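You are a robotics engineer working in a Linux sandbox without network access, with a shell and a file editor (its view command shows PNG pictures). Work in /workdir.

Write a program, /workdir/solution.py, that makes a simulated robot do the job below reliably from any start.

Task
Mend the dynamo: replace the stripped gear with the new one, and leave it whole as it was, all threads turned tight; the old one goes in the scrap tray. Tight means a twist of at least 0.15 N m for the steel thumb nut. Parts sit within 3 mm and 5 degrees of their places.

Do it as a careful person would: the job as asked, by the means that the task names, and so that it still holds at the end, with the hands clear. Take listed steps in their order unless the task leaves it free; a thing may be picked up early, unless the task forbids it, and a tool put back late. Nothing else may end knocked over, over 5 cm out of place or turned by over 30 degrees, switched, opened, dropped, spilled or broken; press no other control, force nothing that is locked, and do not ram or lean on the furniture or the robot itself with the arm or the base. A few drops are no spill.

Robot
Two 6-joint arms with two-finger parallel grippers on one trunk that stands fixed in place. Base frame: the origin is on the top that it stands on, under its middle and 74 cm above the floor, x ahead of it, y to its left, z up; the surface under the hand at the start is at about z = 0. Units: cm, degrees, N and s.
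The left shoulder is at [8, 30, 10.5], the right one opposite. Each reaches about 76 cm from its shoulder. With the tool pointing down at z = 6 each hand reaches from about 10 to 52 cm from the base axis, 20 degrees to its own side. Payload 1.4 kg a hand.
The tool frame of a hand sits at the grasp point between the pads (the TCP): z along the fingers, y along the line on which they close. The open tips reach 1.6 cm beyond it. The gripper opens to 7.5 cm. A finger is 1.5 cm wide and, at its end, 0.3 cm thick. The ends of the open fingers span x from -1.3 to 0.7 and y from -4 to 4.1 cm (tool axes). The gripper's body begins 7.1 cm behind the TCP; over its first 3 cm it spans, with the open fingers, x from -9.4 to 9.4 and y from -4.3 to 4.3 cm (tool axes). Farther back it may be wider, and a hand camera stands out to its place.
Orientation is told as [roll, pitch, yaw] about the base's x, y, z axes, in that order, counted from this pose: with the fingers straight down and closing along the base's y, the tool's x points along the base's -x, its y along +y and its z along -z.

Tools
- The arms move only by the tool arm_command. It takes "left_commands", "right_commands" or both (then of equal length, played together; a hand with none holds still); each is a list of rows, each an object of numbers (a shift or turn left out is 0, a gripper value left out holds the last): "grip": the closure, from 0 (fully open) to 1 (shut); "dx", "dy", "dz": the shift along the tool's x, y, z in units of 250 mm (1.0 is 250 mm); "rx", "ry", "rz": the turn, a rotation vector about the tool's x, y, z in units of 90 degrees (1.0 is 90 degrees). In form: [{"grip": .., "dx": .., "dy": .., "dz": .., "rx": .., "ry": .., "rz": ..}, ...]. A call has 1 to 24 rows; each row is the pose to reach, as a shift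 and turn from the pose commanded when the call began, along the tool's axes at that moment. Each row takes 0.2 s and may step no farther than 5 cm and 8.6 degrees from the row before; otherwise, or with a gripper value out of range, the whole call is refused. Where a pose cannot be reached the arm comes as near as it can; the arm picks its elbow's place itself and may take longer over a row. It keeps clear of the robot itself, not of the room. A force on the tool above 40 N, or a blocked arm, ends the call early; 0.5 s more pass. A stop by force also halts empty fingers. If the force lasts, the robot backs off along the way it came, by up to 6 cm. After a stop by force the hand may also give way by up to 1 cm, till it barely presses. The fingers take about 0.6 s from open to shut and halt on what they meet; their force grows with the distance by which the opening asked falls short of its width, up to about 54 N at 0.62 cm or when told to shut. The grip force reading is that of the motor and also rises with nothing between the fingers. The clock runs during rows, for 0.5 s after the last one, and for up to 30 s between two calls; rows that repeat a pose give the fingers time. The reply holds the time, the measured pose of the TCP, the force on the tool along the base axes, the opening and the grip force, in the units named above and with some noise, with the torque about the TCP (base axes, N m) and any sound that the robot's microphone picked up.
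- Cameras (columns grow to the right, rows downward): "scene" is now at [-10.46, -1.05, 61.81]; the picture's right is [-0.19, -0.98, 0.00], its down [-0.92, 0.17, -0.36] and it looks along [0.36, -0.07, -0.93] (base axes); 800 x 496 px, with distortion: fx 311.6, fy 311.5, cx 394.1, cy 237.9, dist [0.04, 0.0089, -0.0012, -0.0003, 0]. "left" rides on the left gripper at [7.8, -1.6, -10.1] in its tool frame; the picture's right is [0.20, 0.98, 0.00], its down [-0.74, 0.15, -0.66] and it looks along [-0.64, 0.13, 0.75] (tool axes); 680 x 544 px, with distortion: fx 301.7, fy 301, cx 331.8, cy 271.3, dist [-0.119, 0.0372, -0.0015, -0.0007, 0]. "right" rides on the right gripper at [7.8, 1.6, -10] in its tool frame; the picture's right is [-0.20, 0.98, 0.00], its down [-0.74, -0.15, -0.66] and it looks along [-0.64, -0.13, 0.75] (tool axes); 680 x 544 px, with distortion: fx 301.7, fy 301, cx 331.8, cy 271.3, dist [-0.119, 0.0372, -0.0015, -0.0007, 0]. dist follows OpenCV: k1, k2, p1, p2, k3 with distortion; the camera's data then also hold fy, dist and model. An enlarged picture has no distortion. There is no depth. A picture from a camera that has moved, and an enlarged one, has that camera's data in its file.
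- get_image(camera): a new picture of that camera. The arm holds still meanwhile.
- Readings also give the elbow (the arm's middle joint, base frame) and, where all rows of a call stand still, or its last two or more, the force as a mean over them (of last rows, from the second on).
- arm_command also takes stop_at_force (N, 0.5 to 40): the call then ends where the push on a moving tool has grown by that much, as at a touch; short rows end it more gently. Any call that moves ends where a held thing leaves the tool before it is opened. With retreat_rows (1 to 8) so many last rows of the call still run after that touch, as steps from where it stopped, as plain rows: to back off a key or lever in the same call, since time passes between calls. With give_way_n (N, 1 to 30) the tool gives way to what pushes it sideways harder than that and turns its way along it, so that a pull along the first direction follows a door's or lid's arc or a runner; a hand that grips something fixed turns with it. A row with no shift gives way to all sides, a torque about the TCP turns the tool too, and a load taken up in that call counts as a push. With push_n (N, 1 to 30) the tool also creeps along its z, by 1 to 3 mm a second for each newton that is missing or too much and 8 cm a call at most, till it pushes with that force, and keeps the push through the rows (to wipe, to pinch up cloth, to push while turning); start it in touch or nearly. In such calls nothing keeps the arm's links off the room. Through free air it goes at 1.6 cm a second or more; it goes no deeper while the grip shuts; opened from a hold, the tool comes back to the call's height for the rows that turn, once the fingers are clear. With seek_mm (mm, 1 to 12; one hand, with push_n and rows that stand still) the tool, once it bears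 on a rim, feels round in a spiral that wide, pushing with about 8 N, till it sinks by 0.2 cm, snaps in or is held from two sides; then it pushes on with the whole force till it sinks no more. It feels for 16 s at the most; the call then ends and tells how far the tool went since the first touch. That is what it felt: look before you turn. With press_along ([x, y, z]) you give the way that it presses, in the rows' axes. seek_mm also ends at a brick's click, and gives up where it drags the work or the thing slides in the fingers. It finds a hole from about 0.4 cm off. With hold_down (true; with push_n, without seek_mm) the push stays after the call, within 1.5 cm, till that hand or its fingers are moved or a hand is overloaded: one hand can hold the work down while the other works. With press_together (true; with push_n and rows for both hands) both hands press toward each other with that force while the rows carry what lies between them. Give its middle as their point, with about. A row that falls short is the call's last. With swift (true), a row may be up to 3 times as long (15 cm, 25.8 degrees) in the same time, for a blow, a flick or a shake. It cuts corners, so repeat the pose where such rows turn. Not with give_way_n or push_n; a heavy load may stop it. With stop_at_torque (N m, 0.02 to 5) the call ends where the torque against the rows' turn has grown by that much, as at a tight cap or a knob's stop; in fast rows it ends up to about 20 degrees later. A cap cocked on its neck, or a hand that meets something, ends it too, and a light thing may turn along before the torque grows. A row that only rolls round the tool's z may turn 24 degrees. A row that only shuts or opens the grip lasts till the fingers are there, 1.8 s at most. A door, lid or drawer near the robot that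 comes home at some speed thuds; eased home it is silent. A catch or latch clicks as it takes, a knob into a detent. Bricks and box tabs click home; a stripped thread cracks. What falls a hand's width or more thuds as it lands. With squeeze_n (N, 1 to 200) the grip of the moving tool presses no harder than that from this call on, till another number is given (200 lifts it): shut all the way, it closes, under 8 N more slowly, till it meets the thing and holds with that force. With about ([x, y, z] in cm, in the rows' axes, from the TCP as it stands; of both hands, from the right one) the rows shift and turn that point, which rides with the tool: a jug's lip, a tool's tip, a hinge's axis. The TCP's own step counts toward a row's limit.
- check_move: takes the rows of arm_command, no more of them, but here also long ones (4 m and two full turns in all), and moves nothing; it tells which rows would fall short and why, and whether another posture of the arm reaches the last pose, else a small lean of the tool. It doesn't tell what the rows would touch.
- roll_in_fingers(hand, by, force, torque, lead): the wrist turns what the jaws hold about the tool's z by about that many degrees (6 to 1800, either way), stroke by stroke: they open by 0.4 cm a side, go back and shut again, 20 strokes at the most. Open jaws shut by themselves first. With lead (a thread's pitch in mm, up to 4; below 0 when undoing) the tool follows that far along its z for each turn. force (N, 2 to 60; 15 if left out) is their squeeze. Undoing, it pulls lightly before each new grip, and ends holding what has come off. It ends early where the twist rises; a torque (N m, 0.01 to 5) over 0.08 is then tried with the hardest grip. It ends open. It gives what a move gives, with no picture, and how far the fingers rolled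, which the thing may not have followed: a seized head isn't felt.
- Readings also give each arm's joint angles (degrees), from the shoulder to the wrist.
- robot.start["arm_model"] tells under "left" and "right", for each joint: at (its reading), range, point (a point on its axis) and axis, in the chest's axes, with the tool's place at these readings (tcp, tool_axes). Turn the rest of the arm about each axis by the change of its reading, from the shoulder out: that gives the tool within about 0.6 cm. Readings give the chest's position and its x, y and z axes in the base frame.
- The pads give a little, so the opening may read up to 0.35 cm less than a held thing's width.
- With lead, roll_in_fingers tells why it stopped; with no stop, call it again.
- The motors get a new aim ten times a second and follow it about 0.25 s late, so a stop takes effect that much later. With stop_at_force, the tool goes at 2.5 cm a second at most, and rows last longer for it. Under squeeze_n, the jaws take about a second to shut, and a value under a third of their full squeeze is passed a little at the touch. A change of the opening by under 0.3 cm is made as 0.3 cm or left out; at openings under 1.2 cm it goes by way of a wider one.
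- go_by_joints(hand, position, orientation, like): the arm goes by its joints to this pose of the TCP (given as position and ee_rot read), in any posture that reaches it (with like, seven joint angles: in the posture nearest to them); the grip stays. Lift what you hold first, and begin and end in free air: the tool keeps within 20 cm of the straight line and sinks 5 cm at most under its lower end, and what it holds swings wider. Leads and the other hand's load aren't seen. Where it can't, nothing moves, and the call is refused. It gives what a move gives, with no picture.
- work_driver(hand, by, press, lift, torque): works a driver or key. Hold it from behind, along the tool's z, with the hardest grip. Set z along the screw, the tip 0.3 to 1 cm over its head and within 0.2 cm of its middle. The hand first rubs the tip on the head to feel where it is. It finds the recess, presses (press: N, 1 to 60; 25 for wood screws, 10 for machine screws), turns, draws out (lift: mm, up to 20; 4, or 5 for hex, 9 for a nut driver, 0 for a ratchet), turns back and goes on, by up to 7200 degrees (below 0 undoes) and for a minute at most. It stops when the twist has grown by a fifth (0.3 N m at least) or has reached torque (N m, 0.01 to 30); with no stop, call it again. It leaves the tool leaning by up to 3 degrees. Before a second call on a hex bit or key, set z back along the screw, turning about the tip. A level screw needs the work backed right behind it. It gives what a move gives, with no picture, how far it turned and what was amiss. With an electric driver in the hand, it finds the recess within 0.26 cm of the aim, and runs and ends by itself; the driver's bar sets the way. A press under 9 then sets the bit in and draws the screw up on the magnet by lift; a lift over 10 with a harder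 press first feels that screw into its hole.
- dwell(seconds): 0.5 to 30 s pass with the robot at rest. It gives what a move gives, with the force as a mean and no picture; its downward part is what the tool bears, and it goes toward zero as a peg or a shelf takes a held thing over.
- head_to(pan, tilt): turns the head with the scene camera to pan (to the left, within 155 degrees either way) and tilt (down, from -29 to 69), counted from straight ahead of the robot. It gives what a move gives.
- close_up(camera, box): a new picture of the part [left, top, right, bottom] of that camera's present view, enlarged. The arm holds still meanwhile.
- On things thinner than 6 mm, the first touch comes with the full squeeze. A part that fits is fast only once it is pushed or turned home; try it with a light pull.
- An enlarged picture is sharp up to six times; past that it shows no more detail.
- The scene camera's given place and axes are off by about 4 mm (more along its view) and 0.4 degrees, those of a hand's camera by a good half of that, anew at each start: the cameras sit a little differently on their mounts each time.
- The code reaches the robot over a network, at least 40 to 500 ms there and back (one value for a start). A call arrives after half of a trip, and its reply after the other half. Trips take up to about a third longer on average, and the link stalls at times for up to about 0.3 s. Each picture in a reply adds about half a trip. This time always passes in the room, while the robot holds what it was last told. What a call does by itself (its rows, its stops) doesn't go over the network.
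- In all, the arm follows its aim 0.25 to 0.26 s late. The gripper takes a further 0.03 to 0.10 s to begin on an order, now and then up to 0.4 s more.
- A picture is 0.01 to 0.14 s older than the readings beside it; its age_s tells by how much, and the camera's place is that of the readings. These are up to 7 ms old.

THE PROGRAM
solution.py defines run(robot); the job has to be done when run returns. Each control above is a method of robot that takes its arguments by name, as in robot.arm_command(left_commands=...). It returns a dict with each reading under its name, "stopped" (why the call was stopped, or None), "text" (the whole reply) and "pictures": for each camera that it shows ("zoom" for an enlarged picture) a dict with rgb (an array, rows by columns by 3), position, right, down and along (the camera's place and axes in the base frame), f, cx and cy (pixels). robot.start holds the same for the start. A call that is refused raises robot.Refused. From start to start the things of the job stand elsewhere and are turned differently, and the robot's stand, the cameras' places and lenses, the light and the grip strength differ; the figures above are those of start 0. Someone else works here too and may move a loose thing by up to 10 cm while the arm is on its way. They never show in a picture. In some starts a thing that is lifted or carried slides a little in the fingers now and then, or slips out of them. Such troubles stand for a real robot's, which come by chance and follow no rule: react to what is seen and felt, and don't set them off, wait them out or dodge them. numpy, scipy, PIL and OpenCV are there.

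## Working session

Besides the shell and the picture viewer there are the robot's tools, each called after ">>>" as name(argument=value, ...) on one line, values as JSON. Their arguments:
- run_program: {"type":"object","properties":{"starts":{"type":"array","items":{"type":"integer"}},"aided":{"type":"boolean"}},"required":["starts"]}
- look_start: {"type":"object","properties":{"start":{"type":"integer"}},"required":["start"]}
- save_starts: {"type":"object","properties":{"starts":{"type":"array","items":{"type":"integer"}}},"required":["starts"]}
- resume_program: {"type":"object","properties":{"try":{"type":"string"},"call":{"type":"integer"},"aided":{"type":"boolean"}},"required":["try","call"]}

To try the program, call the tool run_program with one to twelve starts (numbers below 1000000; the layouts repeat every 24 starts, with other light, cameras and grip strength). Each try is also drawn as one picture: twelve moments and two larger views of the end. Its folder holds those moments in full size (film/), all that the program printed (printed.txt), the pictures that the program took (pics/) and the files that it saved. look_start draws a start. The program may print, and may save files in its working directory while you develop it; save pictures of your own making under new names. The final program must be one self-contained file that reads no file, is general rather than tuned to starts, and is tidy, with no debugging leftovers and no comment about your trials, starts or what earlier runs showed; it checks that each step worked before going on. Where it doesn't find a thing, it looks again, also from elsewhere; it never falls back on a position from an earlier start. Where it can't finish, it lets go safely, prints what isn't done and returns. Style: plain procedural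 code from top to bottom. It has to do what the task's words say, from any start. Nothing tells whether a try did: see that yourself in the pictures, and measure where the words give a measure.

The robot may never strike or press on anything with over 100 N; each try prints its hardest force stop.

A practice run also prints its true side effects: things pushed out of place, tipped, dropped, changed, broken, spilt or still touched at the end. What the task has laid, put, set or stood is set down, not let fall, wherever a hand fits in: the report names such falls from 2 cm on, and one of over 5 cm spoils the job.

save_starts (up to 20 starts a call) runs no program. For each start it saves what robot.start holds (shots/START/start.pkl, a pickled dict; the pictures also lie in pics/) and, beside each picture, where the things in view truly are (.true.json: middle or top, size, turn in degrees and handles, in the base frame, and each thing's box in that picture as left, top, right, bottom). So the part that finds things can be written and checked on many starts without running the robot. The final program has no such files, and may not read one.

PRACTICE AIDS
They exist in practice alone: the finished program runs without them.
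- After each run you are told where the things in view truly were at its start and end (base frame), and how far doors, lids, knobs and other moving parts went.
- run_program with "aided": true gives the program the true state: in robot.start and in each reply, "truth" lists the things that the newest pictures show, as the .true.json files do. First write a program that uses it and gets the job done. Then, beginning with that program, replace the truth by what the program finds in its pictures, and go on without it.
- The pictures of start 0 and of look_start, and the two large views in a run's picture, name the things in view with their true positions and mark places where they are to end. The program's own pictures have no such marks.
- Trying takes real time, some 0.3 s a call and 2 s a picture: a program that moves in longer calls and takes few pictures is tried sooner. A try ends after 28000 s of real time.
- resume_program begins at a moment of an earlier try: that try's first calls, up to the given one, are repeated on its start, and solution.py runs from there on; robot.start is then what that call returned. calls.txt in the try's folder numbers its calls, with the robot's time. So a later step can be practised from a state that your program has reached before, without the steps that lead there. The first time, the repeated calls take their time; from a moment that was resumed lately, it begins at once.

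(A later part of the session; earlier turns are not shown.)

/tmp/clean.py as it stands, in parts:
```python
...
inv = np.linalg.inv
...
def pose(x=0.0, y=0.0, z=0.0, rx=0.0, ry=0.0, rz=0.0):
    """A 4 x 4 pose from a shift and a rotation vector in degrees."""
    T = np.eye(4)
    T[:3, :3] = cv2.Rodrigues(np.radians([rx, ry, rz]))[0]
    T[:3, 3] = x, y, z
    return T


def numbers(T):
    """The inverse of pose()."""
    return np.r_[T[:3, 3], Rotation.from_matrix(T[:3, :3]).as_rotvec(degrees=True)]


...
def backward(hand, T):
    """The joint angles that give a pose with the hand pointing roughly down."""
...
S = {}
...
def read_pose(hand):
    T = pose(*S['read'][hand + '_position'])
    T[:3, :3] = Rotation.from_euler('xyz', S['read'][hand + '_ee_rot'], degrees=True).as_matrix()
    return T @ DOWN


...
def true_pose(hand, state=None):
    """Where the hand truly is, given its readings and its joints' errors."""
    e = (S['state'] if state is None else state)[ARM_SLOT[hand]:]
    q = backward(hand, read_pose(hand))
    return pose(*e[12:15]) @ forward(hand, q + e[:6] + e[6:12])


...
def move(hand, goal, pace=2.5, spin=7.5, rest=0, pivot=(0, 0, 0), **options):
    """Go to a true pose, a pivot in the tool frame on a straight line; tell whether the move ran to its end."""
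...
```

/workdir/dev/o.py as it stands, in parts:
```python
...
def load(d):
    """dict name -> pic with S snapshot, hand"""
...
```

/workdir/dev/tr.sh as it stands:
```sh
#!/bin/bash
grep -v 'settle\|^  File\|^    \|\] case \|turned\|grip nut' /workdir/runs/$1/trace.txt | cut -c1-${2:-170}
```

```bash
cd /workdir/dev; echo "## 6"; tail -32 ../runs/049_start6/trace.txt | cut -c1-170; echo "## 11"; ./tr.sh 049_start11 150 | grep "=====\|INJ\|FAILED"; for s in 10 12 14 17; do echo "## $s"; ./tr.sh 049_start$s 170 | sed -n '/INJECTED/,$p' | grep -v "on axis\|Traceback\|run_path" | head -42; done
```

```text
## 6
[174 315s w783]   settle [ 0.05  0.1  -0.12 -0.39 -0.24  0.39]
[175 318s w787]   grip nut 2.44 22.6
[176 323s w803] turned 7.10 at [9.98 0.17 9.08] [  0.1  -0.1 -98. ] F [2.5, 4.0, 2.7] T [0.05, 0.03, -0.06] w 2.44 22.0  
[179 324s w811] raised 70 [ 9.96 -0.04 -0.09]
[179 324s w811] pulled 0.6 gap 0.62 [-1.1, -0.1, -0.8]
[181 326s w815] raised 77 [ 9.96 -0.15 -0.17]
[181 326s w815] pulled 1.2 gap 1.24 [-0.1, 0.8, -2.0]
[184 330s w824] ^^^^^^^^^^^^^^^^^
  File "solution.py", line 1025, in go
    move(hand, goal)
    ~~~~^^^^^^^^^^^^
  File "solution.py", line 1964, in move
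    if tip: _move(hand,T@pose(ry=tip))
            ~~~~~^^^^^^^^^^^^^^^^^^^^^
  File "solution.py", line 412, in move
    reply = send(hand, steps + steps[-1:] * rest, **options)
  File "solution.py", line 363, in send
    return act(hand, 'arm_command', **{hand + '_commands': rows}, **options)
  File "solution.py", line 339, in act
    S['read'] = getattr(S['robot'], control)(**arguments)
                ~~~~~~~~~~~~~~~~~~~~~~~~~~~~^^^^^^^^^^^^^
  File "solution.py", line 1912, in call
    r = f(**kw)
           ~~~~~~~~~~~~^^
Refused: row 4 steps farther than a row can; nothing moved

[184 330s w824] FAILED 3 taking the right nut off row 4 steps farther than a row can; nothing moved
[187 333s w830]   lower 8.54 [-1.6, -1.3, -1.8] False
## 11
[0 0s w0] ===== 0 finding the dynamo and the new gear
[11 19s w41] ===== 1 taking the knob off
[32 51s w105] INJECTED left knob [20.2 18.6 11.8] 35 ([23.2, 18.2, 1.5], 35)
[89 155s w360] ===== 2 taking the left nut off
[160 316s w752] ===== 3 taking the right nut off
[241 498s w1206] ===== 4 taking the cover bar off
[262 531s w1269] INJECTED left bar [25.2 41.7 10.2] 0 ([25.0, 41.6, 0.3], 0)
[294 589s w1376] ===== 5 putting the stripped gear in the scrap tray
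[316 622s w1441] ===== 6 fitting the new gear
[353 671s w1548] ===== 7 putting the cover bar back
[397 730s w1674] ===== 8 screwing the left nut tight
[505 946s w2179] ===== 9 screwing the right nut tight
[522 973s w2227] INJECTED right nut [15.4 -2.4 10.5] 0 ([18.5, -2.0, 6.7], 0)
[670 1248s w2702] FAILED 9 screwing the right nut tight budget
## 10
[106 181s w438] INJECTED left nut [13.  15.2 10.3] -28 ([13.3, 19.5, 0.7], 180)
[129 205s w497] inspect nut -0.03 [11.89 17.43  5.15] 90 ([13.3, 19.5, 0.7], 180)
[140 222s w534] inspect nut 0.47 [13.15 19.77  0.52] 180 ([13.3, 19.5, 0.7], 180)
[146 236s w555]   closer [-0.24 -0.08  0.  ] [13.1 19.8  1.7  0.   0.  38.2]
[148 238s w566]   lower 3.56 [-1.1, 1.4, 6.3] False
[148 238s w566]   missed
[159 249s w599] inspect nut 0.47 [13.15 19.77  0.4 ] 180 ([13.3, 19.5, 0.7], 180)
[165 263s w620]   closer [-0.24  0.08  0.  ] [13.1 19.8  1.6  0.   0.   8.1]
[167 265s w628]   lower 3.85 [0.4, 2.4, 4.1] False
[167 265s w628]   missed
[178 277s w661] inspect nut 0.48 [13.15 19.77  0.4 ] 180 ([13.3, 19.5, 0.7], 180)
[183 289s w678]   closer [-0.08  0.    0.  ] [ 13.1  19.8   1.6   0.    0.  -22.1]
[185 292s w686]   lower 2.49 [-0.5, -0.8, 0.3] False
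[185 292s w686]   missed
[196 305s w719] inspect nut 0.49 [13.15 19.77  0.45] 180 ([13.3, 19.5, 0.7], 180)
[203 315s w733] ODD left [13.8 19.9  6.4] stopped in row 3 (left hand): the force on the tool passed its limit at 40 N (the readings are from after the stop); the command
[204 315s w735]   closer [-0.08 -0.08  0.  ] [  13.1   19.8    1.6   -0.    -0.  -142.3]
[206 318s w742]   lower 4.24 [0.2, -1.5, 0.7] False
[206 318s w742]   missed
[217 329s w775] inspect nut 0.47 [13.15 19.8   0.45] 180 ([13.3, 19.5, 0.7], 180)
[225 342s w794]   closer [0.08 0.   0.  ] [  13.1   19.8    1.6   -0.    -0.  -112.1]
[226 343s w799] ODD left [13.1 20.   5.4] stopped in row 3 (left hand): the force on the tool passed its limit at 48 N (the readings are from after the stop); the command
[227 345s w803]   lower 3.77 [-0.6, 0.0, 12.5] False
[227 345s w803]   missed
[238 357s w837] inspect nut 0.48 [13.15 19.76  0.4 ] 180 ([13.3, 19.5, 0.7], 180)
[246 365s w852]   closer [-0.24  0.08  0.  ] [13.1 19.8  1.6  0.   0.  37.4]
[248 368s w861]   lower 3.8 [0.5, 2.9, 6.7] False
[248 368s w861]   missed
[259 379s w894] inspect nut 0.48 [13.07 19.76  0.45] 180 ([13.3, 19.5, 0.7], 180)
[268 393s w914]   closer [-0.16  0.08  0.  ] [13.1 19.8  1.6  0.   0.   8.6]
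[270 395s w923]   lower 3.88 [0.8, 1.4, -0.3] False
[270 395s w923]   missed

## 12
[183 336s w876] INJECTED right nut [24.1  1.  10.3] -27 ([27.7, 4.3, 0.7], 180)
[196 350s w913] inspect nut 0.32 [27.55  4.45  0.75] 180 ([27.7, 4.3, 0.7], 180)
[201 360s w930]   closer [0. 0. 0.] [27.5  4.4  1.9  0.   0.  88. ]
[203 363s w939]   lower 3.63 [-0.5, -0.6, 1.5] False
[203 363s w939]   missed
[214 375s w971] inspect nut 0.47 [27.71  4.53  0.52] 180 ([27.7, 4.3, 0.7], 180)
[219 386s w987]   closer [0.   0.08 0.  ] [27.7  4.5  1.7  0.   0.  57.8]
[221 389s w995]   lower 3.9 [-2.7, -4.7, -1.0] False
[221 389s w995]   missed
[232 402s w1027] inspect nut 0.47 [27.76  4.56  0.52] 180 ([27.7, 4.3, 0.7], 180)
[237 414s w1046]   closer [-0.16  0.16  0.  ] [ 27.8   4.6   1.7   0.    0.  117.8]
[239 417s w1058]   lower 3.84 [-2.2, -3.9, -0.1] False
[239 417s w1058]   missed
[250 428s w1086] inspect nut 0.47 [27.72  4.56  0.59] 180 ([27.7, 4.3, 0.7], 180)
[255 437s w1099]   closer [0.   0.08 0.  ] [27.7  4.6  1.8  0.   0.  -2.2]
[257 440s w1104]   lower 3.48 [-0.9, -0.4, 1.0] False
[257 440s w1104]   missed
[268 452s w1133] inspect nut 0.47 [27.72  4.63  0.52] 180 ([27.7, 4.3, 0.7], 180)
[273 462s w1148]   closer [ 0.32 -0.08  0.  ] [27.7  4.6  1.7  0.   0.  27.9]
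[275 466s w1153]   lower 3.38 [-3.6, -4.5, -0.8] False
[276 467s w1157]   lower 3.11 [-2.9, -3.7, -0.7] False
[277 469s w1159]   lower 3.01 [-2.1, -2.7, 0.2] False
[277 469s w1159]   missed
[288 482s w1187] inspect nut 0.47 [27.77  4.59  0.46] 178 ([27.7, 4.3, 0.7], 180)
[294 495s w1207]   closer [ 0.08 -0.08  0.  ] [ 27.8   4.6   1.6   0.    0.  -32.2]
[296 498s w1215]   lower 3.94 [-3.4, -3.9, -1.4] False
[296 498s w1215]   missed
[307 509s w1243] inspect nut 0.46 [27.77  4.59  0.4 ] 180 ([27.7, 4.3, 0.7], 180)
[312 516s w1254]   closer [0.   0.08 0.  ] [ 27.8   4.6   1.6   0.    0.  147.8]
[314 520s w1265]   lower 4.0 [-1.4, 0.3, 3.2] False
[314 520s w1265]   missed

## 14
[216 417s w1029] INJECTED right old gear [21.8  1.2 11.6] 0 ([20.3, 2.9, 4.7], 180)
[229 433s w1063] inspect old gear 0.2 [20.08  2.98  5.15] 180 ([20.3, 2.9, 4.7], 180)
[235 446s w1080]   closer [-0.12  0.05  0.  ] [ 20.1   3.    6.2   0.    0.  179.7]
[237 450s w1086]   lower -0.11 [-0.6, -5.5, -0.5] True
[238 453s w1090]   took 4.14 [ -0.    0.    1.   -0.3   0.  179.5]
[240 455s w1096] raised 119 [ 7.31 -0.12  0.09]
[244 465s w1120] bare 0 1.0 [ 26. -44.   0.   0.   0.   0.]
[244 465s w1120]   set at 180 [ 26.  -44.    2.5  -0.   -0.   40. ]
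[247 476s w1141]   lower 0.69 [0.0, 0.3, 1.9] False
[248 477s w1143]   lower 0.69 [1.3, -0.4, 0.9] False
[260 491s w1172] inspect old gear 0.18 [ 25.76 -43.9    1.35] 180 ([25.9, -43.9, 0.9], 180)
[266 504s w1190]   closer [0.05 0.05 0.  ] [ 26.3 -43.4   2.2 -14.4  39.7  38.2]
[268 509s w1196]   lower 0.19 [-3.2, -0.4, 0.8] True
[269 511s w1199]   took 4.16 [ -0.2  -0.    1.2 -14.6 -39.8  38.3]
[270 513s w1204]   set at 96 [ 25.3 -44.5   2.8  14.7 -40.2  38.2]
[274 522s w1223]   lower 1.12 [-1.0, 1.7, 0.0] False
[275 523s w1225]   lower 1.11 [-0.4, -1.2, 1.0] False
[287 538s w1255] inspect old gear 0.17 [ 28.55 -42.2    1.41] 180 ([28.8, -42.0, 0.9], 180)
[293 551s w1273]   closer [0.05 0.22 0.  ] [ 29.1 -41.7   2.2 -14.4  39.7  38.2]
[295 556s w1279]   lower -0.04 [-0.1, -0.4, 2.1] True
[296 558s w1283]   took 4.22 [  0.1   0.    1.2 -14.4 -40.1  38.1]
[297 560s w1289]   set at 96 [ 25.5 -44.5   2.9  14.7 -40.2  38.2]
[301 569s w1305]   lower 1.03 [-0.8, 0.9, 0.2] False
[302 571s w1308]   lower 1.04 [-1.1, -0.2, -0.3] False
[314 586s w1340] inspect old gear 0.17 [ 27.97 -41.86   1.45] 180 ([28.2, -41.7, 0.9], 180)
[320 600s w1358]   closer [0.05 0.05 0.  ] [ 28.5 -41.4   2.3 -14.4  39.7  38.2]
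[322 604s w1364]   lower 0.09 [-1.5, -0.2, 0.6] True
[323 606s w1368]   took 4.18 [  0.1   0.1   1.2 -14.6 -39.5  38.3]
[324 609s w1373]   set at 97 [ 25.5 -44.5   3.   14.7 -40.2  38.2]
[328 618s w1391]   lower 0.72 [-0.6, -0.5, 1.0] False
[329 619s w1394]   lower 0.7 [0.1, 0.6, -0.2] False
[341 635s w1425] inspect old gear 0.17 [ 28.45 -42.03   1.4 ] 180 ([28.5, -41.8, 0.9], 180)
[347 648s w1442]   closer [-0.12  0.05  0.  ] [ 29.  -41.6   2.2 -14.4  39.7  38.2]
[349 653s w1448]   lower 0.03 [0.7, -0.5, 1.4] True
[350 655s w1452]   took 4.2 [ -0.    0.1   1.1 -14.2 -39.7  38.7]
[351 657s w1456]   set at 97 [ 25.5 -44.5   2.8  14.7 -40.2  38.2]
[355 666s w1474]   lower 0.76 [0.0, 0.8, 1.2] False
[356 668s w1476]   lower 0.77 [-1.1, 0.0, 0.4] False
[368 684s w1506] inspect old gear 0.17 [ 28.21 -42.2    1.41] 180 ([28.4, -42.1, 0.9], 180)
[374 697s w1520]   closer [0.05 0.05 0.  ] [ 28.8 -41.7   2.2 -14.4  39.7  38.2]
[376 701s w1525]   lower -0.08 [-1.8, 0.3, 1.8] True
[377 703s w1528]   took 4.2 [  0.1   0.1   1.1 -14.3 -39.6  38.1]
## 17
[28 40s w84] INJECTED left knob [22.7 24.3 12. ] 0 ([31.7, 21.2, 2.5], 116)
[41 55s w118] inspect knob -0.0 [17.23 28.45  1.65] 59 ([31.7, 21.2, 2.5], 116)
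[52 74s w158] inspect knob -0.07 [23.94 34.    0.9 ] 0 ([31.7, 21.2, 2.5], 116)
[64 97s w202] inspect knob 0.03 [ 7.54 22.02  0.03] 49 ([31.7, 21.2, 2.5], 116)
[75 116s w242] inspect knob -0.04 [17.93 27.66  0.45] 0 ([31.7, 21.2, 2.5], 116)
[86 137s w285] inspect knob 0.03 [19.67 11.48  5.45] 68 ([31.7, 21.2, 2.5], 116)
[99 160s w333] inspect knob 0.02 [ 3.41 22.55  0.25] 82 ([31.7, 21.2, 2.5], 116)

[99 160s w333] FAILED 1 taking the knob off the knob is not to be found
```

```bash
cd /workdir/dev; cat > t57.py <<'E'
exec(open('o.py').read())
L=pickle.load(open('/workdir/runs/049_start6/log.pkl','rb'))
snap=[e['S'] for _,_,e in L[:185] if e.get('S')][-1]; S.update(snap); S['read']=L[184][2]
print(L[184][2]['right_joint angles'], backward('right',read_pose('right')))
def send(hand,steps,**k):
    prev=np.eye(4)
    for s in steps:
        d=numbers(inv(prev)@s); print(numbers(s).round(1),np.linalg.norm(d[:3]).round(2),np.linalg.norm(d[3:]).round(2), backward('right',read_pose('right')@s).round(1)); prev=s
    return dict(stopped=None,text='')
T=true_pose('right')
for tip in (-30,30,22,-22): print(tip); move('right',T@pose(ry=tip))
E
python3 t57.py
```

```text
[59.5, 30.8, 0.0, 70.4, 81.1, 88.7, -20.2] [ 59.506  30.903  70.286  81.131  88.616 -20.19 ]
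-30
[ 0.   0.   0.1 -0.3 -6.  -0. ] 0.11 6.03 [ 58.5  25.1  78.2  73.5  86.2 -21. ]
[  0.    0.    0.2  -0.6 -12.   -0.1] 0.11 6.03 [ 57.4  19.6  85.8  66.   83.7 -21.6]
[  0.    0.1   0.3  -0.7 -18.1  -0.1] 0.1 6.03 [ 56.3  14.4  93.   58.6  81.1 -22. ]
[ -0.    0.1   0.4  -0.8 -24.1  -0.1] 0.1 6.03 [ 55.1   9.5 100.   51.1  78.3 -22.2]
[ -0.    0.1   0.5  -0.8 -30.1  -0.2] 0.1 6.03 [ 53.8   4.8 106.9  43.4  75.6 -22.2]
30
[-0.7 -0.2  0.1  0.8  4.5  0. ] 0.7 4.56 [ 60.4  37.2  61.6  87.5  90.8 -19.3]
[-4.  -1.4  1.   3.7  2.4  0.2] 3.64 3.59 [ 61.2  44.1  51.7  87.5  92.8 -18.3]
[-7.8 -2.6  2.2  6.7 -1.1  0.7] 4.15 4.58 [ 61.8  52.4  39.4  87.5  94.6 -17.2]
[-13.9  -4.5   3.5  11.2 -10.7   1.7] 6.58 10.66 [ 62.4  66.8  14.5  87.5  96.2 -16.1]
[-13.8  -4.4   5.4  11.8  -8.2   2.4] 1.91 2.66 [ 62.9  69.2  14.5  87.5  97.6 -14.9]
22
[-0.4 -0.2  0.   0.5  4.6  0. ] 0.42 4.64 [ 60.3  36.7  62.3  87.5  90.6 -19.4]
[-3.4 -1.2  0.8  3.1  2.8  0.2] 3.31 3.23 [ 61.   42.9  53.5  87.5  92.4 -18.5]
[-6.8 -2.3  1.8  5.8 -0.   0.5] 3.67 3.9 [ 61.7  50.2  42.8  87.5  94.1 -17.5]
[-11.3  -3.7   3.1   9.1  -5.8   1.2] 4.88 6.68 [ 62.2  60.4  26.2  87.5  95.6 -16.5]
-22
[ 0.   0.   0.1 -0.2 -5.5 -0. ] 0.1 5.52 [ 58.6  25.5  77.6  74.1  86.5 -20.9]
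[  0.    0.    0.2  -0.4 -11.   -0.1] 0.1 5.52 [ 57.7  20.5  84.6  67.2  84.2 -21.5]
[  0.    0.1   0.3  -0.5 -16.6  -0.1] 0.1 5.52 [ 56.6  15.6  91.3  60.3  81.9 -21.9]
[ -0.    0.1   0.4  -0.6 -22.1  -0.1] 0.09 5.52 [ 55.6  11.   97.8  53.5  79.4 -22.2]
```

```bash
cd /workdir/dev; ls; grep -n "def grasp_yaws" -A40 p4_handle.py
```

```text
d1.py
dev.py
ds.py
e1.py
e10.py
e11.py
e12.py
e13.py
e14.py
e15.py
e16.py
e17.py
e18.py
e2.py
e3.py
e4.py
e5.py
e6.py
e7.py
e8.py
e9.py
final.py
full.py
inj.py
kin.py
lg.py
lib0.py
mk.sh
mont.py
names.py
o.py
off.py
old
p1_geom.py
p2_arm.py
p3_find.py
p3_more.py
p4_handle.py
p5_job.py
r1.py
r2.py
r3.py
r4.py
rs.sh
t1.py
t10.py
t11.py
t12.py
t13.py
t14.py
t15.py
t16.py
t17.py
t2.py
t20.py
t21.py
t22.py
t23.py
t24.py
t25.py
t26.py
t27.py
t28.py
t29.py
t3.py
t30.py
t31.py
t32.py
t33.py
t34.py
t35.py
t36.py
t37.py
t38.py
t39.py
t4.py
t40.py
t41.py
t42.py
t43.py
t44.py
t45.py
t46.py
t47.py
t48.py
t49.py
t5.py
t50.py
t51.py
t52.py
t53.py
t54.py
t55.py
t56.py
t57.py
t6.py
t7.py
t8.py
t9.py
tmp.py
tr.sh
vis0.py
118:def grasp_yaws(hand, name, thing):
119-    """The hand's headings for taking up a part or setting it down, the best first."""
120-    if name == 'bar':
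121-        return heading(thing) + np.array([0, 180])
122-    u, v, _ = carry(inv(dynamo()), thing[:3, 3])
123-    away = np.array([u - np.clip(u, -11.5, 11.5), v])
124-    distance, bearing = from_foot(hand, thing[:3, 3])
125-    turns = np.array([0, 30, -30, 60, -60, 90, -90, 120, -120, 180, 15, -15])
126-    if np.linalg.norm(away) < 6:
127-        yaw = heading(dynamo()) + np.degrees(np.arctan2(away[1], away[0]))
128-        turns = np.array([0, 30, -30, 180, 150, 210, 60, -60, 90, -90])
129-    elif name == 'knob':
130-        yaw = heading(thing)
131-    else:
132-        yaw = bearing + (45 * SIDE[hand] if distance < 18 else 0)
133-    if name == 'knob':
134-        yaw += wrap(heading(thing) - yaw, 30)
135-    return yaw + turns * SIDE[hand]
136-
137-
138-def along_axis(thing, height, yaw):
139-    """The pose of a hand that points down a thing's axis, at a height above its foot."""
140-    lean = np.cross([0, 0, 1], thing[:3, 2]) * (lean_of(thing) > 3)
141-    return pose(*thing[:3, 3], *np.degrees(lean)) @ upright(0, 0, height, yaw)
142-
143-
144-def trespass(T):
145-    """By how many steps of 2 cm the gripper's body reaches into the room behind the work, where the leaflet leans."""
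146-    x, y, z = carry(T, [[x, y, -7.1] for x in (-9.4, 9.4) for y in (-4.3, 4.3)]).T
147-    return np.max((x - 30 - 0.36 * z) * (np.abs(y) < 30), initial=0) // 2
148-
149-
150-def parts_about():
151-    """The poses and the radii of the round parts whose places are known."""
152-    return [(T, PARTS[name]['size'] / 2) for (hand, name), T in S['place'].items()
153-            if name != 'bar' and (hand, name) not in S['fallen']]
154-
155-
156-def room_below(hand, grasp):
157-    """How far the fingers, as open as now, can go down from a pose before they meet the table, the dynamo or a part."""
158-    finger = np.linspace(FINGER_HULL[:4], FINGER_HULL[4:8], 9).reshape(-1, 3)
```

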